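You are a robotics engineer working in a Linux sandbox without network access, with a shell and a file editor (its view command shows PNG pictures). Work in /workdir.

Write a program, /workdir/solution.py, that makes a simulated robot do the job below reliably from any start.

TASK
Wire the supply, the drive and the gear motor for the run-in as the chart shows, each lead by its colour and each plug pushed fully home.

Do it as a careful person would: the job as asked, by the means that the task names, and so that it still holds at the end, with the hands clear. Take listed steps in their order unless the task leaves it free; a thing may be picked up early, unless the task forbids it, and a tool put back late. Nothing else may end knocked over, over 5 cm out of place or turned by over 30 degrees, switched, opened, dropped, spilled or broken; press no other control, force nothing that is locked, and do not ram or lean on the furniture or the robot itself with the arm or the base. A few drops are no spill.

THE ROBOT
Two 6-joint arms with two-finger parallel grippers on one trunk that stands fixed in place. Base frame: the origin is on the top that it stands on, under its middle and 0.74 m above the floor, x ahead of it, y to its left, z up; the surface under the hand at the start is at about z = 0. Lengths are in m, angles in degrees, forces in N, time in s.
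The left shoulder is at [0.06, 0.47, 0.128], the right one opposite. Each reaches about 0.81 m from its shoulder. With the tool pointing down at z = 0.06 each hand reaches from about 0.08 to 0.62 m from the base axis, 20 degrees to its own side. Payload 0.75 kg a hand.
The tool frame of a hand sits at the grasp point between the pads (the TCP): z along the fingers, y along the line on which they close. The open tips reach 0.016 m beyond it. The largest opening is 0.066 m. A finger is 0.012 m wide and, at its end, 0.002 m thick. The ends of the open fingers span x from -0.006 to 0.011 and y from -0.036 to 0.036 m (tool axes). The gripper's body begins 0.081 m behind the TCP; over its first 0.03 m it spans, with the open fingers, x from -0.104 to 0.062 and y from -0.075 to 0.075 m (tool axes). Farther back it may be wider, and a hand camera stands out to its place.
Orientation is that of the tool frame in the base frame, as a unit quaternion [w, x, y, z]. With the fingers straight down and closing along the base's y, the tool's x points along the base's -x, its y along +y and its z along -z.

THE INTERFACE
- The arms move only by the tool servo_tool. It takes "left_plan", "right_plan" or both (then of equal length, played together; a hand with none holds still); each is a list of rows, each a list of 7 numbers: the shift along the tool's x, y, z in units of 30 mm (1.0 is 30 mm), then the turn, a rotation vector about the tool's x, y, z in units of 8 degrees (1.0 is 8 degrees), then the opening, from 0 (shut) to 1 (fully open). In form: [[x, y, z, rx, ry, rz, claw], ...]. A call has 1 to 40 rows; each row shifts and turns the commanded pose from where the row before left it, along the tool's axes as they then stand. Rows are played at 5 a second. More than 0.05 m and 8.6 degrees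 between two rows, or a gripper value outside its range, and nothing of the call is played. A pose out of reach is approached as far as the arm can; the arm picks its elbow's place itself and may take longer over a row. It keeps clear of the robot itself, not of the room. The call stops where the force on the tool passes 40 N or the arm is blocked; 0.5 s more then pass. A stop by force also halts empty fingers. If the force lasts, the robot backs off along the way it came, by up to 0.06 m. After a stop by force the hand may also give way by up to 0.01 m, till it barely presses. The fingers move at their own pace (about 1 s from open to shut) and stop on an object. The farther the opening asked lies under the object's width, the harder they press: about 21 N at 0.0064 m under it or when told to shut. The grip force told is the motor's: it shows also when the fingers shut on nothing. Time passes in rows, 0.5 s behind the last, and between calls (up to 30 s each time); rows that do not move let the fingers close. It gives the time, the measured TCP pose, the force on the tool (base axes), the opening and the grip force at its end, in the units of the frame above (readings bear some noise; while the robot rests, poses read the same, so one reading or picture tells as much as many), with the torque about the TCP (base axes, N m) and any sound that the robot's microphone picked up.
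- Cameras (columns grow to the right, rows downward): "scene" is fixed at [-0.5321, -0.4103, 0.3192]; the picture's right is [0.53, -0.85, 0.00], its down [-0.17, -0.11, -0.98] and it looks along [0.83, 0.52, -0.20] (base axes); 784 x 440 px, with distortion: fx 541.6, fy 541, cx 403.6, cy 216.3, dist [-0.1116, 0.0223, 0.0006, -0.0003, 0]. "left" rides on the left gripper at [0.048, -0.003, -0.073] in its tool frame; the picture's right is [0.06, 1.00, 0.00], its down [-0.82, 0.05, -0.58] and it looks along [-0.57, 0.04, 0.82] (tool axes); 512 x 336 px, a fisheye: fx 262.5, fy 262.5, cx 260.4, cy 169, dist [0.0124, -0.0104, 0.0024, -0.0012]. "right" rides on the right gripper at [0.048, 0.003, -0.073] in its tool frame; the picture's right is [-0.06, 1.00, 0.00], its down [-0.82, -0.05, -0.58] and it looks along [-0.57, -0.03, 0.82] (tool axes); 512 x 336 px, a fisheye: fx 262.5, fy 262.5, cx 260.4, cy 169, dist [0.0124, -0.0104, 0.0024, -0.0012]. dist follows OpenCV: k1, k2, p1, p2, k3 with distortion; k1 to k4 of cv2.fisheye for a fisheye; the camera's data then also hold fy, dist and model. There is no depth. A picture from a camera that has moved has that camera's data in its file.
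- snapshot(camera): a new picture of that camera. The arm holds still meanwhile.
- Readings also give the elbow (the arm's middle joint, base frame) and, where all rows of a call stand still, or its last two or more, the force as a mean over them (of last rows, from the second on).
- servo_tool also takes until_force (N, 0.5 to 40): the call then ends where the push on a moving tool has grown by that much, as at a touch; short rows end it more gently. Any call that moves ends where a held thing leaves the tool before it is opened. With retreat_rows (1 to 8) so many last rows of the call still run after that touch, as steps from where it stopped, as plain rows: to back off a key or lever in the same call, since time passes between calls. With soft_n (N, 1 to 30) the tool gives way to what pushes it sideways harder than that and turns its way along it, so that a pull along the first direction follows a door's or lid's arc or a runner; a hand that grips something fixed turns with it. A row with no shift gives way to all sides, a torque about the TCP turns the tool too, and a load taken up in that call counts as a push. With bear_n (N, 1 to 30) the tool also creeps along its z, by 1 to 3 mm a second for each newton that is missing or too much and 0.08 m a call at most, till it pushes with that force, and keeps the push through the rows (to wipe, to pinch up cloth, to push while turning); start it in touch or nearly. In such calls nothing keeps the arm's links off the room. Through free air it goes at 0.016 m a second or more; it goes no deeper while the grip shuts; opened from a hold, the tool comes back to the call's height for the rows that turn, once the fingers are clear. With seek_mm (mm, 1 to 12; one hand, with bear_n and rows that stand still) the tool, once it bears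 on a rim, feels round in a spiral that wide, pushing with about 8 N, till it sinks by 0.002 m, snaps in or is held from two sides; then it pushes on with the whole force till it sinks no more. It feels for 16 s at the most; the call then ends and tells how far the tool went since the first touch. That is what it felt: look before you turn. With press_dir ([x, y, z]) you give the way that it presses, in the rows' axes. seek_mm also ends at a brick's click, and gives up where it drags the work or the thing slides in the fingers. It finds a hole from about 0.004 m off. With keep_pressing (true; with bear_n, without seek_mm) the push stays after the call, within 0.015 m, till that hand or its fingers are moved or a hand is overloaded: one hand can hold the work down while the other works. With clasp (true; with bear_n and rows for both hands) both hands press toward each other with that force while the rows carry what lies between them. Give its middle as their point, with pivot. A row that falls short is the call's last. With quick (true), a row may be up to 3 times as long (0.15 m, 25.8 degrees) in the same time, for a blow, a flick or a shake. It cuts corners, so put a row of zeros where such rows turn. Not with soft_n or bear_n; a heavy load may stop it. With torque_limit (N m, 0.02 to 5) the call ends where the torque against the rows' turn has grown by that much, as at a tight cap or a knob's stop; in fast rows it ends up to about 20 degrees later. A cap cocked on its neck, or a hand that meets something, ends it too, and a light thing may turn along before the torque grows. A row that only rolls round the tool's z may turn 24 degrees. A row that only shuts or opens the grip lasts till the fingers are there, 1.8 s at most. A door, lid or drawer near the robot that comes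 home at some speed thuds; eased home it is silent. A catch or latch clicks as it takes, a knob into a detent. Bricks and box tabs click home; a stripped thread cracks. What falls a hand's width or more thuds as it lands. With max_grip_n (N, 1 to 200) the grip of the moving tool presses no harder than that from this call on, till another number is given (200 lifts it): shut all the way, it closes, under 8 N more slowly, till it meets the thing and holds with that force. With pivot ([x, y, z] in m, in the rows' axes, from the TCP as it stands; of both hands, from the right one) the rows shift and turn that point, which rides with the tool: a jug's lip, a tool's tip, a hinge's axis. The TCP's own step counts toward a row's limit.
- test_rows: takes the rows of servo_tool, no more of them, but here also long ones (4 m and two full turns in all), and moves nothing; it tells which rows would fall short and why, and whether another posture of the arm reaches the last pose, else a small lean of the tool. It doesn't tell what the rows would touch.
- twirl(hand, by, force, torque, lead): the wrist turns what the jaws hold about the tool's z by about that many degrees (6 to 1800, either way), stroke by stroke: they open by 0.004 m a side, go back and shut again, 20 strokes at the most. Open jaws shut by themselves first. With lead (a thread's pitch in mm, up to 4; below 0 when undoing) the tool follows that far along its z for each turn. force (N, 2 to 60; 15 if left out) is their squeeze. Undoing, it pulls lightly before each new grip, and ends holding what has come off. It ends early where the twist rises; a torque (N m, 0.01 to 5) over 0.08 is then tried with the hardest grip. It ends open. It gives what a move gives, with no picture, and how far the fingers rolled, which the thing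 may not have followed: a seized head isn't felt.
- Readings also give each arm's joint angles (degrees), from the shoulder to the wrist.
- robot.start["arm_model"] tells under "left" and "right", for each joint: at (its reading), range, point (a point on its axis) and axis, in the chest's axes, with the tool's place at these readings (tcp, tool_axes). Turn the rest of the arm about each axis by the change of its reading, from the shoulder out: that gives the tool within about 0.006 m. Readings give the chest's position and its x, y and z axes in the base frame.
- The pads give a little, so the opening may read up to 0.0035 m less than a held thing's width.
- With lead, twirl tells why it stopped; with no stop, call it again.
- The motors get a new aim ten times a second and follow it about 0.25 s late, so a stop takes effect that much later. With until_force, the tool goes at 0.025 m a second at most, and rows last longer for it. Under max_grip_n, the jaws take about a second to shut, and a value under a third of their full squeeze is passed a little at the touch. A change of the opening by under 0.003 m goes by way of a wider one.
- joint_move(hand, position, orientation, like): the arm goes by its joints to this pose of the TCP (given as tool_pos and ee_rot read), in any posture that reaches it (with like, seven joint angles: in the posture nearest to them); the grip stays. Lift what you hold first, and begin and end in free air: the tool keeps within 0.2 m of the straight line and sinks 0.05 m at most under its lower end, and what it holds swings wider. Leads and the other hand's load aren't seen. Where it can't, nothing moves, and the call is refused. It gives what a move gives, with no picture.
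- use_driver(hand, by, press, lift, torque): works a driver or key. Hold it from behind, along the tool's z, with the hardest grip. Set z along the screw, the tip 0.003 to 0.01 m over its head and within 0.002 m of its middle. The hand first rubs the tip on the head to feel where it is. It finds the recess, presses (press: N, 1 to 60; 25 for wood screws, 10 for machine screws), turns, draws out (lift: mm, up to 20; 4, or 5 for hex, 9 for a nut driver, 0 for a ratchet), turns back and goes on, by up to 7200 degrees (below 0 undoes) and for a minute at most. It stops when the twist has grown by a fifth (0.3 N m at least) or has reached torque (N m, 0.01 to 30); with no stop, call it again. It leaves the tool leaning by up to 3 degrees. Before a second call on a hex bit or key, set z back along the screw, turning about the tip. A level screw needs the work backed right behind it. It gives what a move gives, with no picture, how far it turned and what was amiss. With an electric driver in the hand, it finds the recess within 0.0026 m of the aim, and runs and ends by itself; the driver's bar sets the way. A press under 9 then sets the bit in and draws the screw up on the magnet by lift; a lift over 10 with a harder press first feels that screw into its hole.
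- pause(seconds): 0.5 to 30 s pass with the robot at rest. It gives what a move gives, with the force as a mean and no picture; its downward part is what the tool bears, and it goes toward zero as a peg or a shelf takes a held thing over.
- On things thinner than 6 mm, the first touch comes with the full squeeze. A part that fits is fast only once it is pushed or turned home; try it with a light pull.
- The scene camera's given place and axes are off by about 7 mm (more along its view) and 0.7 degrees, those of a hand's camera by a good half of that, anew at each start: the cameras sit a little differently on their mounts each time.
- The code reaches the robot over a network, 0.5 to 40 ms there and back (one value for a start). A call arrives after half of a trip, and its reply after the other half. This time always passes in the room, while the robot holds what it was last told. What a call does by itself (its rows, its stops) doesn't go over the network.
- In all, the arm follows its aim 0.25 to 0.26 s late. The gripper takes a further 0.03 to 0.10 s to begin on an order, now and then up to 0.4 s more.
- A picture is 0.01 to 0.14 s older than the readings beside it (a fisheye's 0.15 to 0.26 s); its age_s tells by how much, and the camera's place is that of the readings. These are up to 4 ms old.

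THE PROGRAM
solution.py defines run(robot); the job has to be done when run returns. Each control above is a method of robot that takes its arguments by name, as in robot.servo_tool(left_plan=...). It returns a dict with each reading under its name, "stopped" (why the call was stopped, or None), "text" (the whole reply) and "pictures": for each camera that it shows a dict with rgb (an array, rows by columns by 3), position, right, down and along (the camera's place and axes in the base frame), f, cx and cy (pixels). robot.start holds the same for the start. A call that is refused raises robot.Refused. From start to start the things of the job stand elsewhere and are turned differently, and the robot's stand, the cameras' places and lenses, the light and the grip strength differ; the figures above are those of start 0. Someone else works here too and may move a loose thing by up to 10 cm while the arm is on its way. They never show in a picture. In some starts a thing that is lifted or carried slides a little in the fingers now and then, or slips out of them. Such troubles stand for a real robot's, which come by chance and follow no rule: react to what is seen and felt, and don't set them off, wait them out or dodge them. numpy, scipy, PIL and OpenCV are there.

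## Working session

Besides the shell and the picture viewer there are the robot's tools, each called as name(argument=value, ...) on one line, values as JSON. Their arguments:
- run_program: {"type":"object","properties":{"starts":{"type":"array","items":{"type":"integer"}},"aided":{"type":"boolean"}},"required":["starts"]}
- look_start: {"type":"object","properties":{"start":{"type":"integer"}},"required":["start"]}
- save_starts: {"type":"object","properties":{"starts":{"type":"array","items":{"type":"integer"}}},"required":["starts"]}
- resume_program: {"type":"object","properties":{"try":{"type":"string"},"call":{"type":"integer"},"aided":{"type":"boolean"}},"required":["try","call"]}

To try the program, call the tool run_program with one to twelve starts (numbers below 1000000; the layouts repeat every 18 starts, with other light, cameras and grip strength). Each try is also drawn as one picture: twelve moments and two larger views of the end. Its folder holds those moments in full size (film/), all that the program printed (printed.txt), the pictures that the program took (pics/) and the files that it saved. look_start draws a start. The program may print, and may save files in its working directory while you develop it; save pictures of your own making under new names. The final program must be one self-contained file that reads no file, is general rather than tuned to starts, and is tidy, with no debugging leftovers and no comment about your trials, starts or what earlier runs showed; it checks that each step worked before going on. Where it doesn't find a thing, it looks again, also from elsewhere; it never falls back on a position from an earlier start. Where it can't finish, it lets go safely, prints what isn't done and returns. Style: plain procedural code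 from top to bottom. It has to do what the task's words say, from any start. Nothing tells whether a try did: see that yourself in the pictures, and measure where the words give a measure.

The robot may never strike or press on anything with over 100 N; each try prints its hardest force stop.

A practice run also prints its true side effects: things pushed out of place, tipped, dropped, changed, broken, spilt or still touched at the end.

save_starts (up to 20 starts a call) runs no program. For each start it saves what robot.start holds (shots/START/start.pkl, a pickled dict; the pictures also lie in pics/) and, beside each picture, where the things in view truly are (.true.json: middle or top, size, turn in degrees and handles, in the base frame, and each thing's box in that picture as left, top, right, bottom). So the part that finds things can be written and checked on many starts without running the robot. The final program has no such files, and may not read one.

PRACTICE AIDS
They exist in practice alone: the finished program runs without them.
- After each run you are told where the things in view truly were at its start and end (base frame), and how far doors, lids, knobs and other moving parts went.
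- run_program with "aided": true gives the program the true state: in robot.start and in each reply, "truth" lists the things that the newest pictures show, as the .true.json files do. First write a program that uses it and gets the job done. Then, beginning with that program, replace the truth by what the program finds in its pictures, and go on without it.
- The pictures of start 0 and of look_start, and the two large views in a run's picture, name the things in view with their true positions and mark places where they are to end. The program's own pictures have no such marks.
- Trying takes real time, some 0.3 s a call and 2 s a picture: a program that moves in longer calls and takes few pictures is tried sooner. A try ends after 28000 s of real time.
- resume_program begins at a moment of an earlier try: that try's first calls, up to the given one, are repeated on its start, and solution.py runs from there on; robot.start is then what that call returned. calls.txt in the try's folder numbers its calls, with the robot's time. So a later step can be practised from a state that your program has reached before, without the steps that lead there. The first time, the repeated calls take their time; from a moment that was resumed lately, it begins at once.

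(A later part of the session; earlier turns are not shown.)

```bash
cd /workdir; cat src/a_base.py src/b_bench.py src/c_move.py
```

```text
"""Wire the supply, the drive and the gear motor with the four coloured leads.

Lengths are in metres and angles in degrees.  The bench frame has its origin on the bench under the middle of the
drive's face, x into the faces, y to the left along them and z up.  A pose is a pair (position, rotation matrix).
"""
import functools
import itertools

import cv2
import numpy as np
from scipy import ndimage
from scipy.spatial.transform import Rotation

HANDS = ("left", "right")
SIDE = {"left": 1.0, "right": -1.0}
COLOURS = ("red", "black", "orange", "green")

# The three faces stand in one plane; each socket is a coloured disc at this place along it.
SOCKETS = {
    "24 V": ("red", 0.299), "12 V": ("red", 0.249), "0 V": ("black", 0.199),
    "+": ("red", 0.081), "-": ("black", 0.029), "MOTOR": ("orange", -0.027), "ENCODER": ("green", -0.083),
    "motor POWER": ("orange", -0.211), "motor ENCODER": ("green", -0.269),
}
SOCKET_HEIGHT = 0.048
DISC_RADIUS = 0.0135

# The arm: shoulder, elbow offset, link lengths and joint ranges.
SHOULDER = np.array([0.06, 0.47, 0.1283])
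ELBOW = np.array([0.05956, 0.0, 0.3])
FOREARM = 0.3
HAND_LENGTH = 0.2
JOINT_LOW = np.array([-172.0, -100.0, 20.0, -120.0, 12.0, -172.5])
JOINT_HIGH = np.array([172.0, 67.0, 174.0, 120.0, 122.0, 172.5])
FULL_OPENING = 0.066
TIP_REACH = 0.016


# ---------------------------------------------------------------- geometry

def unit(v):
    v = np.asarray(v, float)
    return v / (np.linalg.norm(v, axis=-1, keepdims=True) + 1e-12)


def wrap(angle):
    return (angle + 180.0) % 360.0 - 180.0


def ramp(value, zero, one):
    return np.clip((value - zero) / (one - zero), 0.0, 1.0)


def rot_x(angle):
    c, s = np.cos(np.radians(angle)), np.sin(np.radians(angle))
    return np.array([[1, 0, 0], [0, c, -s], [0, s, c]])


def rot_y(angle):
    c, s = np.cos(np.radians(angle)), np.sin(np.radians(angle))
    return np.array([[c, 0, s], [0, 1, 0], [-s, 0, c]])


def rot_z(angle):
    c, s = np.cos(np.radians(angle)), np.sin(np.radians(angle))
    return np.array([[c, -s, 0], [s, c, 0], [0, 0, 1]])


def turn(vector):
    return cv2.Rodrigues(np.radians(np.asarray(vector, float)))[0]


def turn_of(matrix):
    return Rotation.from_matrix(matrix).as_rotvec(degrees=True)


def rolled(pose, angle):
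    return pose[0], pose[1] @ rot_x(angle)


def compose(outer, inner):
    return outer[0] + outer[1] @ inner[0], outer[1] @ inner[1]


def moved(pose, shift):
    return pose[0] + shift, pose[1]


def invert(pose):
    return -pose[1].T @ pose[0], pose[1].T


def apply(pose, points):
    return np.asarray(points, float) @ pose[1].T + pose[0]


def tool_axes(heading, pitch=0.0, roll=0.0):
    """Fingers down with the camera looking toward the heading; pitch leans the fingertips that way."""
    return rot_z(heading) @ rot_y(-pitch) @ rot_x(roll) @ rot_y(180)


def tool_angles(axes):
    heading, pitch, roll = Rotation.from_matrix(axes @ rot_y(180)).as_euler("ZYX", degrees=True)
    return np.array([heading, -pitch, roll])


def least_squares(residual, start, centre, spread, rounds=4):
    """Robust Gauss-Newton fit of residuals (in standard deviations) with a normal prior on the parameters."""
    x = np.array(start, float)
    for done in range(rounds):
        error = residual(x)
        slope = np.array([(residual(x + step) - error) / 1e-3 for step in np.diag(spread) * 1e-3]).T
        scale = max(2.0, 2.0 * np.median(abs(error))) if len(error) else 1.0
        weighted = slope / (1.0 + (error / scale) ** 2)[:, None] if done else slope
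        x -= spread * np.linalg.solve(weighted.T @ slope + np.eye(len(x)), weighted.T @ error + (x - centre) / spread)
    return x


# ---------------------------------------------------------------- kinematics

def shoulder(hand):
    return SHOULDER * [1, SIDE[hand], 1]


def arm_chain(hand, q):
    """Elbow, wrist and tool pose at these joint angles."""
    upper = rot_z(-SIDE[hand] * q[0]) @ rot_y(q[1])
    fore = upper @ rot_y(q[2] - 90)
    axes = fore @ rot_x(-SIDE[hand] * q[3]) @ rot_y(q[4]) @ rot_x(-SIDE[hand] * q[5]) @ rot_y(90)
    elbow = shoulder(hand) + upper @ ELBOW
    wrist = elbow + FOREARM * fore[:, 0]
    return elbow, wrist, (wrist + HAND_LENGTH * axes[:, 2], axes)


def forward(hand, q):
    return arm_chain(hand, q)[2]


def inverse(hand, pose):
    """Joint angles (elbow up) for a tool pose, or None beyond the arm's length."""
    to_wrist = pose[0] - HAND_LENGTH * pose[1][:, 2] - shoulder(hand)
    out, span, upper = np.hypot(*to_wrist[:2]), np.linalg.norm(to_wrist), np.linalg.norm(ELBOW)
    if not 0.05 < span < upper + FOREARM - 1e-4:
        return None
    swing = np.degrees(np.arctan2(to_wrist[1], to_wrist[0]))
    rise = np.arctan2(to_wrist[2], out) + np.arccos((upper ** 2 + span ** 2 - FOREARM ** 2) / (2 * upper * span))
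    lean = 90 - np.degrees(rise + np.arctan2(ELBOW[0], ELBOW[2]))
    droop = np.degrees(np.arctan2(upper * np.sin(rise) - to_wrist[2], out - upper * np.cos(rise)))
    m = (rot_z(swing) @ rot_y(droop)).T @ pose[1] @ rot_y(-90)
    twist, bend, roll = np.degrees([np.arctan2(m[1, 0], -m[2, 0]), np.arccos(np.clip(m[0, 0], -1, 1)),
                                    np.arctan2(m[0, 1], m[0, 2])])
    return np.array([-SIDE[hand] * swing, lean, droop - lean + 90, -SIDE[hand] * twist, bend, -SIDE[hand] * roll])


def jacobian(hand, q):
    """Shift (m) and turn (degrees) of the tool for a degree of each joint."""
    p, axes = forward(hand, q)
    poses = [forward(hand, q + step) for step in np.eye(6) * 1e-3]
    return np.array([np.r_[a - p, turn_of(b @ axes.T)] for a, b in poses]).T / 1e-3


# ---------------------------------------------------------------- pictures

def given_camera(picture):
    u, _, vt = np.linalg.svd(np.array([picture["right"], picture["down"], picture["along"]]).T)
    return np.array(picture["position"], float), u @ vt


def lens(picture, slope):
    """Distance from the picture's middle, in focal lengths, of a ray this many radians off the axis."""
    k = picture["dist"]
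    if picture["model"] == "fisheye":
        return slope * np.polyval([k[3], k[2], k[1], k[0], 1.0], slope ** 2)
    r = np.tan(np.minimum(slope, 1.0))
    return r * np.polyval([k[4], k[1], k[0], 1.0], r ** 2)


def project(picture, points):
    """Pixels of points given in the camera's frame."""
    across = np.hypot(points[..., 0], points[..., 1]) + 1e-12
    scale = lens(picture, np.arctan2(across, points[..., 2])) / across
    return points[..., :2] * scale[..., None] * [picture["f"], picture["fy"]] + [picture["cx"], picture["cy"]]


def rays(picture, pixels):
    flat = (np.asarray(pixels, float) - [picture["cx"], picture["cy"]]) / [picture["f"], picture["fy"]]
    slopes = np.linspace(0, 1.5 if picture["model"] == "fisheye" else 1.0, 600)
    slope = np.interp(np.linalg.norm(flat, axis=-1), lens(picture, slopes), slopes)[..., None]
    return np.concatenate([unit(flat) * np.sin(slope), np.cos(slope)], axis=-1)


def on_level(picture, camera, pixels, height):
    ray = rays(picture, pixels) @ camera[1].T
    return camera[0] + ray * ((height - camera[0][2]) / np.minimum(ray[..., 2:], -1e-3))


def sample(image, pixels):
    if image.ndim == 3:
        return np.stack([sample(image[..., k], pixels) for k in range(image.shape[2])], axis=-1)
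    return ndimage.map_coordinates(image, [pixels[..., 1], pixels[..., 0]], output=float, order=1, mode="nearest")


def inside(picture, pixels, margin):
    rows, columns = picture["rgb"].shape[:2]
    return np.all((pixels >= margin) & (pixels <= [columns - 1 - margin, rows - 1 - margin]), axis=-1)


def likeness(rgb, colour):
    """How much (0 to 1) each colour value looks like the named colour."""
    r, g, b = np.moveaxis(np.asarray(rgb, np.float32), -1, 0)
    hue = (g - b) / (np.maximum(r - np.minimum(g, b), 0) + 5)
    if colour == "red":
        return ramp((r - np.maximum(g, b)) / (r + 10), 0.2, 0.42) * ramp(hue, 0.24, 0.14)
    if colour == "orange":
        return ramp((r - b) / (r + 10), 0.3, 0.5) * ramp(hue, 0.15, 0.25) * ramp(hue, 0.62, 0.52)
    if colour == "green":
        return ramp((g - r) / (g + 10), 0.22, 0.38) * ramp((g - b) / (g + 10), 0.04, 0.18)
    if colour == "blue":
        return ramp((b - r) / (b + 10), 0.17, 0.3) * ramp((b - g) / (b + 10), 0.0, 0.1)
    return ramp(np.maximum(np.maximum(r, g), b), 70, 40)


# ---------------------------------------------------------------- finding the sockets

def socket_place(name):
    return np.array([0.0, SOCKETS[name][1], SOCKET_HEIGHT])


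def bench_pose(place):
    return np.array([place[0], place[1], 0.0]), rot_z(place[2])


def blobs(picture, colour):
    """Middles of the small compact patches that are greener, or else redder, than their surroundings."""
    redness = cv2.cvtColor(np.ascontiguousarray(picture["rgb"], np.uint8), cv2.COLOR_RGB2Lab)[..., 1]
    tint = (cv2.GaussianBlur(redness.astype(float), (3, 3), 0) - cv2.medianBlur(redness, 61)) * (-1 if colour == "green" else 1)
    mask = ndimage.binary_fill_holes(tint > np.maximum(10, 0.4 * ndimage.maximum_filter(tint, 9))).astype(np.uint8)
    _, _, stats, middles = cv2.connectedComponentsWithStats(mask)
    size, longest = stats[:, cv2.CC_STAT_AREA], stats[:, 2:4].max(axis=1)
    return middles[(size >= 6) & (longest < 60) & (size > 0.15 * longest ** 2)]


def find_bench(picture):
    """Rough (x, y, turn) of the row of sockets from one picture, or None."""
    camera = given_camera(picture)
    names = [name for name in SOCKETS if SOCKETS[name][0] != "black"]
    places = np.array([socket_place(name) for name in names])
    pixels = {colour: blobs(picture, colour) for colour in ("red", "orange", "green")}
    seen = []
    for k, name in enumerate(names):
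        for pixel in pixels[SOCKETS[name][0]]:
            spot = on_level(picture, camera, pixel, SOCKET_HEIGHT)
            if spot[0] > 0 and np.hypot(*spot[:2]) < 0.7:
                seen.append((k, pixel, spot))
    best = (3.0, None)
    for (i, _, a), (j, _, b) in itertools.combinations(seen, 2):
        apart = places[i, 1] - places[j, 1]
        if apart < 0.1 or abs(np.linalg.norm(a - b) / apart - 1) > 0.15:
            continue
        along = (a - b) / apart
        expected = project(picture, apply(invert(camera), a + np.outer(places[:, 1] - places[i, 1], along)))
        matches = {}
        for k, pixel, _ in seen:
            miss = np.linalg.norm(pixel - expected[k]) / picture["f"] * np.linalg.norm(a - camera[0])
            if miss < matches.get(k, (0.009,))[0]:
                matches[k] = (miss, pixel)
        score = sum(1 - 0.5 * miss / 0.009 for miss, _ in matches.values())
        place = np.r_[(a - places[i, 1] * along)[:2], np.degrees(np.arctan2(-along[0], along[1]))]
        if score > best[0] and apply(invert(bench_pose(place)), camera[0])[0] < -0.03:
            best = (score, place, matches)
    if best[1] is None:
        return None
    _, place, matches = best

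    def residual(x):
        view = camera[0] + x[3:6], turn(x[6:]) @ camera[1]
        expected = project(picture, apply(compose(invert(view), bench_pose(x)), places[list(matches)]))
        return (expected - [pixel for _, pixel in matches.values()]).ravel()

    start, askew = np.r_[place, np.zeros(6)], 3.0 if picture["model"] == "fisheye" else 0.7
    return least_squares(residual, start, start, np.r_[0.1, 0.1, 10, [0.005] * 3, [askew] * 3])[:3]


def supply_socket(bench, picture):
    """The supply's socket from which the chart's red line starts, or None if the picture does not show it.

    Two red dots stand side by side there, 24 V on the left, and one of them has no line.
    """
    camera, image = compose(invert(bench_pose(bench)), given_camera(picture)), np.asarray(picture["rgb"], np.uint8)
    sight = rays(picture, np.moveaxis(np.indices(image.shape[:2])[::-1], 0, -1)) @ camera[1].T
    ahead = (CHART_DEPTH - camera[0] @ CHART_NORMAL) / np.maximum(sight @ CHART_NORMAL, 1e-3)
    places = camera[0] + sight * ahead[..., None]
    paper = cv2.medianBlur(image, 15) + 1.0
    red, green, blue = np.moveaxis(image / paper, -1, 0)
    ink = (red - green > 0.14) & (green - blue < 0.3 * (red - green)) & (face_likeness(paper) > 0.5)
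    on_chart = (abs(places[..., 1]) < 0.4) & (abs(places[..., 2] - 0.17) < 0.11)
    labels, count = ndimage.label(ink & on_chart, np.ones((3, 3)))
    marks = [places[labels == k] for k in range(1, count + 1)]
    dots = [mark.mean(axis=0) for mark in marks if 0.01 < np.linalg.norm(np.ptp(mark, axis=0)) < 0.03]
    lines = [mark for mark in marks if np.linalg.norm(np.ptp(mark, axis=0)) > 0.07]
    for dot, line in itertools.product(dots, lines):
        end = line[(np.linalg.norm(line - dot, axis=1) < 0.045) & (abs(line[:, 2] - dot[2]) < 0.008)]
        at_top = dot[2] > max(line[:, 2].min() + 0.04, line[:, 2].max() - 0.025)
        if len(end) and at_top and 0.016 < abs(end[:, 1].mean() - dot[1]) < 0.04:
            return "24 V" if end[:, 1].mean() > dot[1] else "12 V"
    return None


CHART_NORMAL = np.array([0.87, 0.0, -0.5])
CHART_DEPTH = 0.17


# ---------------------------------------------------------------- moving the arms

def take_reading(job, reply):
    """Keep the joint angles (sharpened by the finer reading of the tool's place) and the grip of both arms."""
    for hand in HANDS:
        q = np.delete(np.array(reply[hand + "_joint angles"], float), 2)
        slope = jacobian(hand, q)[:3]
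        miss = reply[hand + "_tool_pos"] - forward(hand, q)[0]
        job[hand]["q"] = q + slope.T @ np.linalg.solve(slope @ slope.T + 0.003 ** 2 * np.eye(3), miss)
        job[hand]["opening"] = reply[hand + "_opening"]
        job[hand]["force"] = np.array(reply.get(hand + "_mean force", reply[hand + "_wrist_force"]), float)


def footing(hand, bench, errors):
    """The pose that takes places worked out from an arm's joints into the bench frame."""
    tilt = turn([errors[15], errors[16], 0.0])
    return compose(invert(bench_pose(bench)), (shoulder(hand) - tilt @ shoulder(hand) + errors[12:15], tilt))


def tool(job, hand, q=None):
    """The true pose of the tool in the bench frame."""
    arm = job[hand]
    return compose(arm["footing"], forward(hand, (arm["q"] if q is None else q) + arm["errors"][:6]))


def joints_for(job, hand, pose):
    """The joint readings at which the tool truly has this pose, or None where the arm cannot."""
    q = inverse(hand, compose(invert(job[hand]["footing"]), pose))
    if q is None:
        return None
    q = q - job[hand]["errors"][:6]
    return q if np.all(q > JOINT_LOW) and np.all(q < JOINT_HIGH) else None


def friction_band(hand, q):
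    """How far each joint's command leads it at rest under its load, and how much more it takes to move it."""
    out = np.hypot(*(arm_chain(hand, q)[1] - shoulder(hand))[:2])
    return np.array([0.0, 0.25 - 3.2 * out, -0.45, -0.1, 0.0, 0.0]), np.array([0.11, 0.3 + 1.7 * out, 0.32, 0.04, 0.04, 0.04])


def send(job, hand, aims, opening=None, rest=1):
    """Play commanded joint angles as rows and wait; True if the arm was not stopped."""
    arm = job[hand]
    arm["claw"] = arm["claw"] if opening is None else float(np.clip(opening / FULL_OPENING, 0, 1))
    rows, last = [], forward(hand, arm["aim"])
    for aim in aims:
        goal = forward(hand, aim)
        spin = turn_of(last[1].T @ goal[1])
        parts = int(max(np.linalg.norm(goal[0] - last[0]) / 0.045, np.linalg.norm(spin) / 8.2)) + 1
        for part in range(parts):
            axes = last[1] @ turn(spin * part / parts)
            rows.append([*(axes.T @ (goal[0] - last[0]) / parts / 0.03), *(spin / parts / 8), arm["claw"]])
        last, arm["aim"] = goal, aim
    rows += [[0.0] * 6 + [arm["claw"]]] * rest
    for first in range(0, len(rows), 40):
        reply = job["robot"].servo_tool(**{hand + "_plan": np.array(rows[first:first + 40]).tolist()})
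        take_reading(job, reply)
        job["heard"] += " " + str(reply.get("heard", ""))
        if reply["stopped"] or any("out of reach" in key for key in reply):
            arm["aim"], arm["stopped"] = arm["q"].copy(), reply["stopped"]
            arm["unsure"] = not (reply["stopped"] and "now the measured one" in reply["stopped"])
            return False
    return True


def follow(job, hand, path, opening=None, rest=1, learn=0.7):
    """Lead the joints through these angles, each command ahead by the joint's friction, and learn that friction.

    The motors' aims follow a command only once it is some way off, so the wrist rolls a little before the last one.
    """
    arm = job[hand]
    aims, last, way = [], arm["q"], np.zeros(6, int)
    for q in path:
        way = np.where(abs(q - last) > 0.02, np.sign(q - last), way).astype(int)
        sag, friction = friction_band(hand, q)
        aims.append(q + sag + way * friction + arm["lag"][0] + way * arm["lag"][1])
        last = q
    free = send(job, hand, aims[:-1] + [aims[-1] + [0, 0, 0, 0, 0, ROLL_BACK], aims[-1]], opening, rest)
    if free:
        miss = learn * np.clip(last - arm["q"], -0.6, 0.6)
        arm["lag"] += [miss * np.r_[0.7 * abs(way[:3]), 1, 1, 0.5], miss * np.r_[0.3 * way[:3], 0, 0, 0]]
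        arm["lag"] = np.clip(arm["lag"], [[-1.2], [-0.08]], [[1.2], [0.3]])
    return free


def wound_heading(job, hand, q):
    """The tool's heading, counted on beyond half a turn as the wrist rolls."""
    rough = SIDE[hand] * (q[5] - q[0]) - job["bench"][2]
    return rough + wrap(tool_angles(tool(job, hand, q)[1])[0] - rough)


def joint_path(start, goal):
    return list(np.linspace(start, goal, int(abs(goal - start).max() / 3) + 2)[1:])


def straight_path(job, hand, start, goal, step=0.02):
    """Joint angles along the straight line between two sets of joint angles, or None where it leaves the reach."""
    ends = []
    for q in (start, goal):
        place, axes = tool(job, hand, q)
        ends.append(np.r_[place, wound_heading(job, hand, q), tool_angles(axes)[1:]])
    change = ends[1] - ends[0]
    count = int(max(np.linalg.norm(change[:3]) / step, np.linalg.norm(change[3:]) / 7.0)) + 1
    path = []
    for k in range(1, count):
        between = ends[0] + change * k / count
        path.append(joints_for(job, hand, (between[:3], tool_axes(*between[3:]))))
    return None if any(q is None for q in path) else path + [goal]


def nudge_for(job, hand, pose, point):
    """The joint step that brings a point of the tool to its place in this pose; the angles count for less."""
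    arm = job[hand]
    now = tool(job, hand)
    to_bench = arm["footing"][1]
    slope = jacobian(hand, arm["q"] + arm["errors"][:6])
    spin = to_bench @ slope[3:]
    shift = to_bench @ slope[:3] + np.cross(np.radians(spin.T), now[1] @ point).T
    miss = np.r_[(apply(pose, point) - apply(now, point)) / 0.0003, turn_of(pose[1] @ now[1].T) / 0.6]
    slope = np.vstack([shift / 0.0003, spin / 0.6])
    return np.linalg.solve(slope.T @ slope + 0.05 * np.eye(6), slope.T @ miss)


ROLL_BACK = 1.6
```

```bash
cd /workdir; cat src/d_calib.py src/e_plug.py src/f_route.py
```

```text
# ---------------------------------------------------------------- calibration on the sockets

def camera_in_tool(arm, errors=None):
    errors = arm["errors"] if errors is None else errors
    return arm["mount"][0] + errors[6:9], arm["mount"][1] @ turn(errors[9:12])


def camera_of(job, view, bench=None, errors=None):
    """The true pose in the bench frame of the camera that took a view."""
    arm = job[view["hand"]]
    errors = arm["errors"] if errors is None else errors
    foot = arm["footing"] if bench is None else footing(view["hand"], bench, errors)
    return compose(foot, compose(forward(view["hand"], view["q"] + errors[:6]), camera_in_tool(arm, errors)))


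def look(job, hand):
    view = dict(job["robot"].snapshot(camera=hand)["pictures"][hand])
    view.update(hand=hand, q=job[hand]["q"].copy(), opening=job[hand]["opening"])
    view["image"] = np.asarray(view["rgb"], np.float32)
    view["open"] = finger_distance(job, view)
    return view


def finger_outlines(opening, corners=None):
    """The outlines of both fingers as their camera sees them, in the tool's frame."""
    outline = FINGER_OUTLINE[:corners] + [0, opening / 2, 0]
    points = np.concatenate([np.linspace(a, b, 4, endpoint=False) + (b - a) / 8 for a, b in zip(outline, outline[1:])])
    return np.array([points, points * [1, -1, 1]])


def finger_distance(job, view):
    """For each pixel, how far it lies from the fingers and the dark corners of the picture."""
    arm = job[view["hand"]]
    rows, columns = np.indices(view["rgb"].shape[:2])
    clear = (np.hypot(columns - view["cx"], rows - view["cy"]) < 1.11 * view["f"]).astype(np.uint8)
    for outline in project(view, apply(invert(camera_in_tool(arm)), finger_outlines(view["opening"]))):
        cv2.fillPoly(clear, [np.round(outline).astype(np.int32)], 0)
    return cv2.distanceTransform(clear, cv2.DIST_L2, 3) - (0 if arm["fingers"] else 14)


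def finger_edges(job, views):
    """Points on the outline of the open fingers, from the brightest value of each pixel in these views."""
    view = dict(views[-1], image=np.max([view["image"] for view in views], axis=0))
    points = finger_outlines(view["opening"], 4)
    pixels = project(view, apply(invert(camera_in_tool(job[view["hand"]])), points))
    normals = unit(np.gradient(pixels, axis=1)[..., ::-1] * [1, -1]) * [[[1]], [[-1]]]
    edges = []
    for finger, outline, outward in zip(points, pixels, normals):
        shifts = np.stack(np.meshgrid(*[np.arange(-30, 31.0)] * 2), axis=-1).reshape(-1, 1, 2)
        bright = ramp(view["image"].max(axis=-1), 45, 80)
        step = (sample(bright, outline + shifts + 3 * outward) - sample(bright, outline + shifts - 3 * outward)).sum(axis=1)
        found, rating = find_edges(view, outline + shifts[np.argmax(step)], outward, 5,
                                   lambda inner, outer: ramp(outer.max(axis=-1) / (inner.max(axis=-1) + 1), 1.3, 1.6))
        edges.append((finger[rating > 0.5], found[rating > 0.5], outward[rating > 0.5]))
    return [view] + [np.concatenate(pair) for pair in zip(*edges)]


def find_edges(view, pixels, normals, reach, is_edge):
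    """Along each outward normal, the sub-pixel place of the nearest step from a thing to its surroundings.

    is_edge(inner, outer) rates the colours on both sides of a step from 0 to 1.  Gives the places and their ratings.
    """
    steps = np.arange(-reach - 3, reach + 3.01, 0.5)
    profile = sample(view["image"], pixels[:, None] + normals[:, None] * steps[:, None])
    inner, outer = (profile[:, 1:-11] + profile[:, :-12]) / 2, (profile[:, 11:-1] + profile[:, 12:]) / 2
    rating = is_edge(inner, outer)
    sharpness = np.linalg.norm(profile[:, 8:-4] - profile[:, 4:-8], axis=-1)
    best = np.argmax(rating * sharpness * (1 - 0.4 * abs(steps[6:-6]) / reach), axis=1)
    each = np.arange(len(pixels))
    inner, outer = inner[each, best], outer[each, best]
    window = profile[each[:, None], best[:, None] + np.arange(2, 11)]
    across = outer - inner
    weights = across + 2.0 * (across @ [0.3, 0.59, 0.11])[:, None] * [0.9, 1.77, 0.33]
    share = ((window - inner[:, None]) * weights[:, None]).sum(-1) / ((across * weights).sum(-1)[:, None] + 1e-6)
    places = pixels + normals * (steps[6:-6][best] + 2.25 - 0.5 * np.clip(share, -0.2, 1.2).sum(axis=1))[:, None]
    return places, rating[each, best] * ramp(np.linalg.norm(across, axis=-1), 8, 20) * inside(view, places, 4)


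def disc_rim(name, count=32, radius=DISC_RADIUS):
    angles = np.arange(count) * 2 * np.pi / count
    return socket_place(name) + radius * np.c_[0 * angles, np.cos(angles), np.sin(angles)]


def outline_normals(outline):
    along = np.roll(outline, -1, axis=0) - np.roll(outline, 1, axis=0)
    normals = unit(along[:, ::-1] * [1, -1])
    return normals * np.sign((normals * (outline - outline.mean(axis=0))).sum())


def face_likeness(rgb):
    top, low = rgb.max(axis=-1), rgb.min(axis=-1)
    return ramp((top - low) / (top + 10), 0.42, 0.3) * ramp(rgb[..., 1], 26, 40)


def disc_edges(view, camera, search):
    """Points of the discs' rims, their pixels and normals; search is how many pixels the camera may be off."""
    to_camera, rims = invert(camera), {}
    for name in SOCKETS:
        sight = camera[0] - socket_place(name)
        outline = project(view, apply(to_camera, disc_rim(name)))
        if -unit(sight)[0] > 0.22 and np.linalg.norm(sight) < 0.42 and inside(view, outline.mean(axis=0), 0):
            rims[name] = outline
    scores = {}
    for name, outline in rims.items():
        middle = outline.mean(axis=0)
        shifts = np.stack(np.meshgrid(*[np.arange(-search, search + 1.0)] * 2), axis=-1)[..., None, :]
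        like = likeness(view["image"], SOCKETS[name][0]) * (view["open"] > 1)
        inner = sample(like, middle + 0.72 * (outline[::2] - middle) + shifts)
        outer = sample(face_likeness(view["image"]) * (1 - like), middle + 1.3 * (outline[::2] - middle) + shifts)
        scores[name] = (inner * outer).mean(axis=-1)
    found = []
    if scores:
        together = sum(ndimage.maximum_filter(score, 1 + search // 3) ** 2 for score in scores.values())
        near = together > together.max() - 1e-6
        near = ndimage.binary_dilation(near, np.ones((3, 3)), iterations=1 + search // 5)
    for name, score in scores.items():
        score = ndimage.gaussian_filter(score, 1.0) * near
        row, column = np.unravel_index(np.argmax(score), score.shape)
        if score[row, column] < (0.5 if search > 8 else 0.2):
            continue
        colour, normals = SOCKETS[name][0], outline_normals(rims[name])
        pixels, rating = find_edges(
            view, rims[name] + [column - search, row - search], normals, 3,
            lambda inner, outer: likeness(inner, colour) * face_likeness(outer) * ramp(outer[..., 1] / (inner.min(axis=-1) + 4), 1.4, 2))
        good = (rating > 0.5) & (sample(view["open"], pixels) > 4)
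        if good.sum() >= 9:
            found.append((name, disc_rim(name)[good], pixels[good], normals[good]))
    return found


def edge_misses(view, to_camera, points, pixels, normals):
    return ((project(view, apply(to_camera, points)) - pixels) * normals).sum(axis=-1)


def disc_misses(view, camera, discs):
    points, pixels, normals = (np.concatenate([disc[k] for disc in discs]) for k in (1, 2, 3))
    return edge_misses(view, invert(camera), points, pixels, normals)


def calibrate(job):
    """Fit the bench's place, the joints' zero errors and the cameras' mounts to all views of the discs."""
    views = [view for view in job["views"] if view["discs"]]
    spread = np.r_[0.02, 0.02, 2.0, np.tile(np.r_[0.8, 0.8, 0.8, 2.0, 2.0, 3.0, [0.004] * 3, [0.3] * 3, [0.002] * 3, 0.25, 0.25, 0.3], 2)]
    whiteners = []

    def misses(x, view, wobble=0.0):
        errors = x[3:].reshape(2, -1)[HANDS.index(view["hand"])]
        return disc_misses(view, camera_of(job, dict(view, q=view["q"] + wobble), x[:3], errors), view["discs"]) + errors[17]

    def residual(x):
        parts = [whitener @ misses(x, view) for whitener, view in zip(whiteners, views)]
        for hand, errors in zip(HANDS, x[3:].reshape(2, -1)):
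            if job[hand]["fingers"]:
                view, *edges = job[hand]["fingers"]
                parts.append(edge_misses(view, invert(camera_in_tool(job[hand], errors)), *edges) / 0.7)
        return np.concatenate(parts + [np.zeros(0)])

    x = np.r_[job["bench"], job["left"]["errors"], job["right"]["errors"]]
    for view in views:
        slope = np.array([misses(x, view, step) - misses(x, view) for step in np.eye(6) * JOINT_WOBBLE])
        sizes, ways = np.linalg.eigh(slope.T @ slope + EDGE_NOISE ** 2 * np.eye(slope.shape[1]))
        whiteners.append((ways / np.sqrt(sizes)) @ ways.T)
    x = least_squares(residual, x, np.r_[job["rough bench"], np.zeros(36)], spread, rounds=5)
    job["bench"] = x[:3]
    for hand, errors in zip(HANDS, x[3:].reshape(2, -1)):
        job[hand].update(errors=errors, footing=footing(hand, x[:3], errors))


JOINT_WOBBLE = 0.05
EDGE_NOISE = 0.4
FINGER_OUTLINE = np.array([[-0.0197, 0.0051, -0.035], [-0.0018, 0.0, 0.0152], [0.0085, 0.0, 0.0162], [0.0186, 0.023, -0.035],
                           [0.0252, 0.0254, -0.0435], [0.0274, 0.027, -0.054], [0.0178, 0.0275, -0.059], [0.0174, 0.028, -0.085],
                           [-0.037, 0.01, -0.085], [-0.0197, 0.0051, -0.035]])


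# ---------------------------------------------------------------- measuring a plug

def plug_parts(colour):
    """Surface points of a plug's body and strain relief; x runs toward the pin from the front of the body."""
    angles = (np.arange(32) + 0.5) * 2 * np.pi / 32
    ring = np.c_[0 * angles, np.cos(angles), np.sin(angles)]
    half_width, half_height, corner, bevel = BOX_BODY if colour == "green" else ROUND_BODY
    core = np.sign(ring) * [0, half_width - corner, half_height - corner]
    stations = [(0, bevel), (0.3 * bevel, 0.3 * bevel), (bevel, 0), (BODY_LENGTH / 2, 0)]
    body = [core + ring * (corner - inset) - [x, 0, 0] for back, inset in stations for x in (back, BODY_LENGTH - back)]
    relief = [ring * 0.0045 - [BODY_LENGTH, 0, 0], ring * CABLE_RADIUS - [BODY_LENGTH + RELIEF_LENGTH, 0, 0]]
    return np.concatenate(body), np.concatenate(relief)


def plug_outline(view, colour, seen):
    """Points on the outline of a plug at this pose in the camera's frame, with their pixels and outward normals."""
    parts = plug_parts(colour)
    hulls = []
    for part in parts:
        corners = project(view, apply(seen, part)).astype(np.float32)
        order = cv2.convexHull(corners, returnPoints=False).ravel()
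        hulls.append((part[np.r_[order, order[0]]], corners[np.r_[order, order[0]]]))
    outline = []
    for (points, corners), (_, other) in zip(hulls, hulls[::-1]):
        run = np.r_[0, np.cumsum(np.linalg.norm(np.diff(corners, axis=0), axis=1))]
        marks = np.arange(0, run[-1], max(2.0, run[-1] / 80))
        points = np.stack([np.interp(marks, run, column) for column in points.T], axis=-1)
        pixels = project(view, apply(seen, points))
        free = np.array([cv2.pointPolygonTest(other, tuple(pixel.tolist()), True) < -2.5 for pixel in pixels])
        free &= points[:, 0] > 0.001 - BODY_LENGTH - RELIEF_LENGTH
        outline.append((points[free], pixels[free], outline_normals(pixels)[free]))
    return [np.concatenate(pair) for pair in zip(*outline)]


def dark_likeness(rgb):
    """Black plastic: dark, and not the blue of the bench in shadow."""
    r, g, b = np.moveaxis(np.asarray(rgb, np.float32), -1, 0)
    spread = (np.maximum(np.maximum(r, g), b) - np.minimum(np.minimum(r, g), b)) / (np.maximum(r, b) + 12)
    return ramp(g, 95, 70) * ramp(spread, 0.3, 0.18)


def lead_likeness(rgb, colour):
    return dark_likeness(rgb) if colour == "black" else likeness(rgb, colour)


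def plug_edges(view, colour, seen, reach):
    def is_edge(inner, outer):
        if colour == "black":
            return lead_likeness(inner, colour) * ramp(outer.max(axis=-1) - inner.max(axis=-1), 8, 20)
        return lead_likeness(inner, colour) * (1 - lead_likeness(outer, colour))

    points, pixels, normals = plug_outline(view, colour, seen)
    pixels, rating = find_edges(view, pixels, normals, reach, is_edge)
    visible = sample(view["open"], pixels) > 2
    good = visible & (rating > 0.4)
    return points[good], pixels[good], normals[good], max(visible.sum(), len(good) // 2, 1)


def shifted(pose, x):
    """A plug's pose, shifted along and turned about its own axes at the middle of its body."""
    middle = np.array([-BODY_LENGTH / 2, 0.0, 0.0])
    return compose(pose, (x[:3] + middle - turn(x[3:6]) @ middle, turn(x[3:6])))


def tilted(pose, angle):
    return shifted(pose, np.array([0, 0, 0, 0, angle, 0]))


def fit_plug(view, colour, camera, pose, spread, reaches=(7, 4, 3), touching=False):
    """Fit a plug's outline, starting at a pose known within the spread; also gives the share of the outline found.

    The outline may seem a little swollen, most at the sides.  A touching plug has the tip of its pin on the face.
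    """
    def misses(x):
        sideways = abs(points[:, 1]) / LYING_HEIGHT
        swell = x[6] + sideways ** 2 * (x[7] + x[8] * (1 + 2 * points[:, 0] / BODY_LENGTH))
        return edge_misses(view, compose(to_camera, shifted(pose, x)), points, pixels, normals) + swell

    def residual(x):
        gap = apply(shifted(pose, x), [PIN_LENGTH[colour], 0, 0])[0] - 0.0004
        return np.r_[misses(x) / (EDGE_NOISE * np.sqrt(max(len(points) / 25, 1))), touching * gap / 0.0004]

    x, to_camera, share = np.zeros(9), invert(camera), 0.0
    for reach in reaches:
        points, pixels, normals, count = plug_edges(view, colour, compose(to_camera, shifted(pose, x)), reach)
        if len(points) < 10:
            return pose, 0.0
        x = least_squares(residual, x, np.zeros(9), np.r_[spread, 0.25, 0.5, 0.4], rounds=3)
        share = np.sum(abs(misses(x)) < 1.2) / count
    return shifted(pose, x), share


BODY_LENGTH = 0.0297
ROUND_BODY = (0.0079, 0.0079, 0.0079, 0.0012)
BOX_BODY = (0.0078, 0.0073, 0.0015, 0.0015)
BOX_SHELL = (0.0055, 0.0035)
RELIEF_LENGTH = 0.011
PIN_LENGTH = {"red": 0.0132, "black": 0.0132, "orange": 0.0088, "green": 0.0122}
LYING_HEIGHT = 0.0075
CABLE_RADIUS = 0.0023


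# ---------------------------------------------------------------- keeping clear

def hand_balls(opening):
    """Balls (middle in the tool's frame, radius) that cover the fingers, the gripper and the wrist."""
    finger = np.array([[-0.004, 0.001, 0.014, 0.002], [0.004, 0.001, 0.014, 0.002], [0.001, 0.005, 0.002, 0.007],
                       [0.0, 0.008, -0.013, 0.011], [-0.001, 0.012, -0.032, 0.016], [0.0, 0.011, -0.055, 0.02]])
    finger[:, 1] += opening / 2
    body = [[0, y, -0.1, 0.025] for y in (-0.055, -0.02, 0.02, 0.055)]
    body += [[-0.019, y, -0.087, 0.01] for y in (-0.066, -0.048, 0.048, 0.066)]
    body += [[x, 0, -0.11, 0.032] for x in (-0.08, -0.045, 0.04)] + [[0.048, 0, -0.085, 0.024]]
    return np.vstack([finger, finger * [1, -1, 1, 1], body, [[0, 0, -0.145, 0.04], [0, 0, -HAND_LENGTH, 0.04]]])


def arm_balls(job, hand, q, opening):
    """The balls of the hand with its load, of the elbow's flanks and, last, eight along the arm, in the bench frame."""
    elbow, wrist, pose = arm_chain(hand, q + job[hand]["errors"][:6])
    balls = np.vstack([*job[hand]["load"], hand_balls(opening)])
    flanks = elbow + np.outer([0.04, -0.04], rot_z(-SIDE[hand] * q[0])[:, 1])
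    links = np.vstack([flanks, np.linspace(wrist, elbow, 6)[1:], np.linspace(elbow, shoulder(hand), 5)[1:4]])
    return apply(job[hand]["footing"], np.vstack([apply(pose, balls[:, :3]), links])), np.r_[balls[:, 3], LINK_RADII]


def box_distance(points, boxes):
    beyond = np.maximum(boxes[:, 0] - points[..., None, :], points[..., None, :] - boxes[:, 1])
    return (np.linalg.norm(np.maximum(beyond, 0), axis=-1) + np.minimum(beyond.max(axis=-1), 0)).min(axis=-1)


def drum_distance(points, drums):
    off = np.linalg.norm(points[..., None, :2] - drums[:, :2], axis=-1) - drums[:, 2]
    above = points[..., 2:] - drums[:, 3]
    return (np.hypot(np.maximum(off, 0), np.maximum(above, 0)) + np.minimum(np.maximum(off, above), 0)).min(axis=-1)


def robot_distance(points):
    """Distance of points in the base frame from the robot's post and from the feet of the post and the arms."""
    post = np.hypot(points[..., 0] + POST_LEAN * (points[..., 2] - 0.085), points[..., 1]) - 0.022
    return np.minimum(post, drum_distance(points, ROBOT_FEET))


def device_distance(job, points):
    """Distance of points in the bench frame from the devices and from the plugs that are in."""
    plugs = [socket_place(name) + [[-0.045, -0.009, -0.009], [0, 0.009, 0.009]] for name in job["plugged"]]
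    return np.minimum(box_distance(points, np.array(list(BOXES) + plugs)), drum_distance(points, MOTOR_DRUM))


def clearance(job, hand, q, opening):
    """The least gap between an arm and the things around it; only the fingers may come down to the bench.

    The robot keeps clear of itself by its own readings.
    """
    points, radii = arm_balls(job, hand, q, opening)
    other, pose, balls = HANDS[hand == "left"], forward(hand, q), hand_balls(opening)
    others, other_radii = arm_balls(job, other, job[other]["q"], FULL_OPENING)
    chart = np.max([0.087 - points @ CHART_NORMAL, points[:, 2] - 0.29, abs(points[:, 1]) - 0.33], axis=0)
    return min((device_distance(job, points) - radii).min(), (chart - radii)[:-3].min(),
               (points[:, 2] - radii)[radii > 0.02].min() - 0.012,
               (robot_distance(apply(pose, balls[:, :3])) - balls[:, 3]).min(),
               robot_distance(apply(bench_pose(job["bench"]), points[-8:-3])).min() - 0.07,
               (np.linalg.norm(points[:, None] - others, axis=-1) - radii[:, None] - other_radii).min() - 0.02)


def feasible(job, hand, pose, opening, margin):
    """Joint angles for a pose that is in reach and clear by the margin, else None."""
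    q = joints_for(job, hand, pose)
    if q is None or np.min([q - JOINT_LOW, JOINT_HIGH - q]) < min(3.0, 600 * margin):
        return None
    return q if clearance(job, hand, q, opening) >= margin else None


def softness(q):
    """A cost for an elbow that is nearly straight."""
    return 3 * ramp(q[2], 65, 30)


def ways_round(job, hand, start, goal):
    """Lists of joint angles to pass between two postures: straight, then ever higher and wider."""
    yield []
    ends = [tool(job, hand, q) for q in (start, goal)]
    for height in (0.11, 0.17, 0.24, 0.33):
        lifted = [(np.r_[place[:2], max(place[2], height)], axes) for place, axes in ends]
        drawn = [(np.r_[np.clip(place[0], -0.13, -0.1), place[1:]], axes) for place, axes in lifted]
        for poses in (lifted[:1], lifted[1:], lifted, drawn, [lifted[0], *drawn, lifted[1]]):
            stops = [joints_for(job, hand, pose) for pose in poses]
            if all(q is not None for q in stops):
                yield stops
    for height in (0.2, 0.33):
        raised = [raised_posture(hand, q, height) for q in (start, goal)]
        yield raised
        yield [raised[0], np.r_[raised[0][:5], raised[1][5]], raised[1]]


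def ways_aside(job, hand, start, goal):
    """Ways that begin or end along the faces, for an arm that is too stretched to rise."""
    shift = [0, 0.12 * own_side(job, hand), 0.015]
    first, last = (joints_for(job, hand, moved(tool(job, hand, q), shift)) for q in (start, goal))
    if first is not None:
        yield from ([first] + stops for stops in ways_round(job, hand, first, goal))
    if last is not None:
        yield from (stops + [last] for stops in ways_round(job, hand, start, last))


def raised_posture(hand, q, height):
    """Fingers straight down at this height, with the same swing of the arm and roll of the wrist."""
    out = np.clip(np.hypot(*(arm_chain(hand, q)[1] - shoulder(hand))[:2]), 0.28, 0.4)
    plain = inverse(hand, (np.r_[shoulder(hand)[:2] + [out, 0], height], tool_axes(0)))
    return np.r_[q[0], plain[1:5], q[5]]


def route(job, hand, start, goal, opening, margin):
    """A clear path of joint angles from one posture to another, or None."""
    needed = min(margin, *(clearance(job, hand, q, opening) - 0.002 for q in (start, goal)))
    lowest = min(tool(job, hand, q)[0][2] for q in (start, goal)) - 0.005
    for stops in itertools.chain(ways_round(job, hand, start, goal), ways_aside(job, hand, start, goal)):
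        path = []
        for a, b in zip([start] + stops, stops + [goal]):
            path += straight_path(job, hand, a, b) or joint_path(a, b)
        if all(clearance(job, hand, q, opening) >= needed and tool(job, hand, q)[0][2] > min(lowest, 0.1) for q in path):
            return path
    return None


def take_over(job, hand, rise=0.01):
    """Give the arm a known command just above where it stands."""
    place, axes = forward(hand, job[hand]["q"])
    aim = inverse(hand, (place + [0, 0, rise], axes))
    aim = job[hand]["q"] if aim is None else aim
    place, axes = forward(hand, aim)
    quaternion = np.roll(Rotation.from_matrix(axes).as_quat(), 1)
    try:
        take_reading(job, job["robot"].joint_move(hand=hand, position=place.tolist(), orientation=quaternion.tolist()))
    except job["robot"].Refused:
        aim = job[hand]["q"]
    job[hand].update(aim=aim.copy(), unsure=False)


def go(job, hand, goal, opening=None, margin=0.015):
    """Travel to these joint angles, if there are any, through free air; True if the arm got there."""
    arm = job[hand]
    for _ in range(0 if goal is None else 2):
        if arm["unsure"]:
            take_over(job, hand)
        path = route(job, hand, arm["q"], goal, max(arm["opening"], opening or 0), margin)
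        if path is None:
            return False
        if follow(job, hand, path, opening, rest=2):
            return True
        if arm["load"] and arm["stopped"]:
            break
    return False


def slide(job, hand, pose, opening=None, rest=1, learn=0.6):
    """Move the tool straight to a pose close by; True if it got there unhindered."""
    if job[hand]["unsure"]:
        take_over(job, hand, 0.0)
    goal = joints_for(job, hand, pose)
    path = None if goal is None else straight_path(job, hand, job[hand]["q"], goal, 0.008)
    return path is not None and follow(job, hand, path, opening, rest, learn)


def park(job, hand):
    goal = raised_posture(hand, np.zeros(6), 0.32)
    return abs(job[hand]["q"] - goal).max() < 3 or go(job, hand, goal) or go(job, hand, goal, margin=0.002)


def work_with(job, hand):
    """Get the other arm out of this one's way."""
    park(job, HANDS[hand == "left"])
    job["working"] = hand


def nearest_posture(job, hand, place, heading, pitch, opening, margin):
    """Joint angles at or near a wished pose that are in reach and clear, or None."""
    options = itertools.product((0, 0.03, -0.03, 0.06), (0, 0.04, -0.04, 0.08, -0.08), (0, 0.03, 0.06), (0, -15, 15, -30),
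                                (0, 15, -15, 30, -30), (0, 25, -25))
    for *shift, lean, roll, swing in sorted(options, key=lambda x: np.linalg.norm(np.divide(x, [.03, .04, .03, 12, 15, 20]))):
        q = feasible(job, hand, (np.add(place, shift), tool_axes(heading + swing, pitch + lean, roll)), opening, margin)
        if q is not None and softness(q) < 2.5:
            return q
    return None


BOXES = np.array([[[0, 0.164, 0], [0.12, 0.334, 0.11]], [[0, -0.115, 0], [0.07, 0.115, 0.1]],
                  [[0, -0.305, 0], [0.05, -0.175, 0.097]], [[0.05, -0.41, 0], [0.18, -0.26, 0.14]]])
MOTOR_DRUM = np.array([[0.098, -0.322, 0.031, 0.262]])
LINK_RADII = (0.019, 0.019, 0.03, 0.025, 0.025, 0.03, 0.035, 0.027, 0.027, 0.027)
ROBOT_FEET = np.array([[0, 0, 0.057, 0.058], [-0.004, 0, 0.035, 0.085]] + [
    [x, y, radius, height] for y in (0.47, -0.47)
    for x, radius, height in ((0.066, 0.12, 0.012), (0.062, 0.112, 0.088), (0.06, 0.05, 0.17), (-0.08, 0.11, 0.08))])
POST_LEAN = 0.31
```

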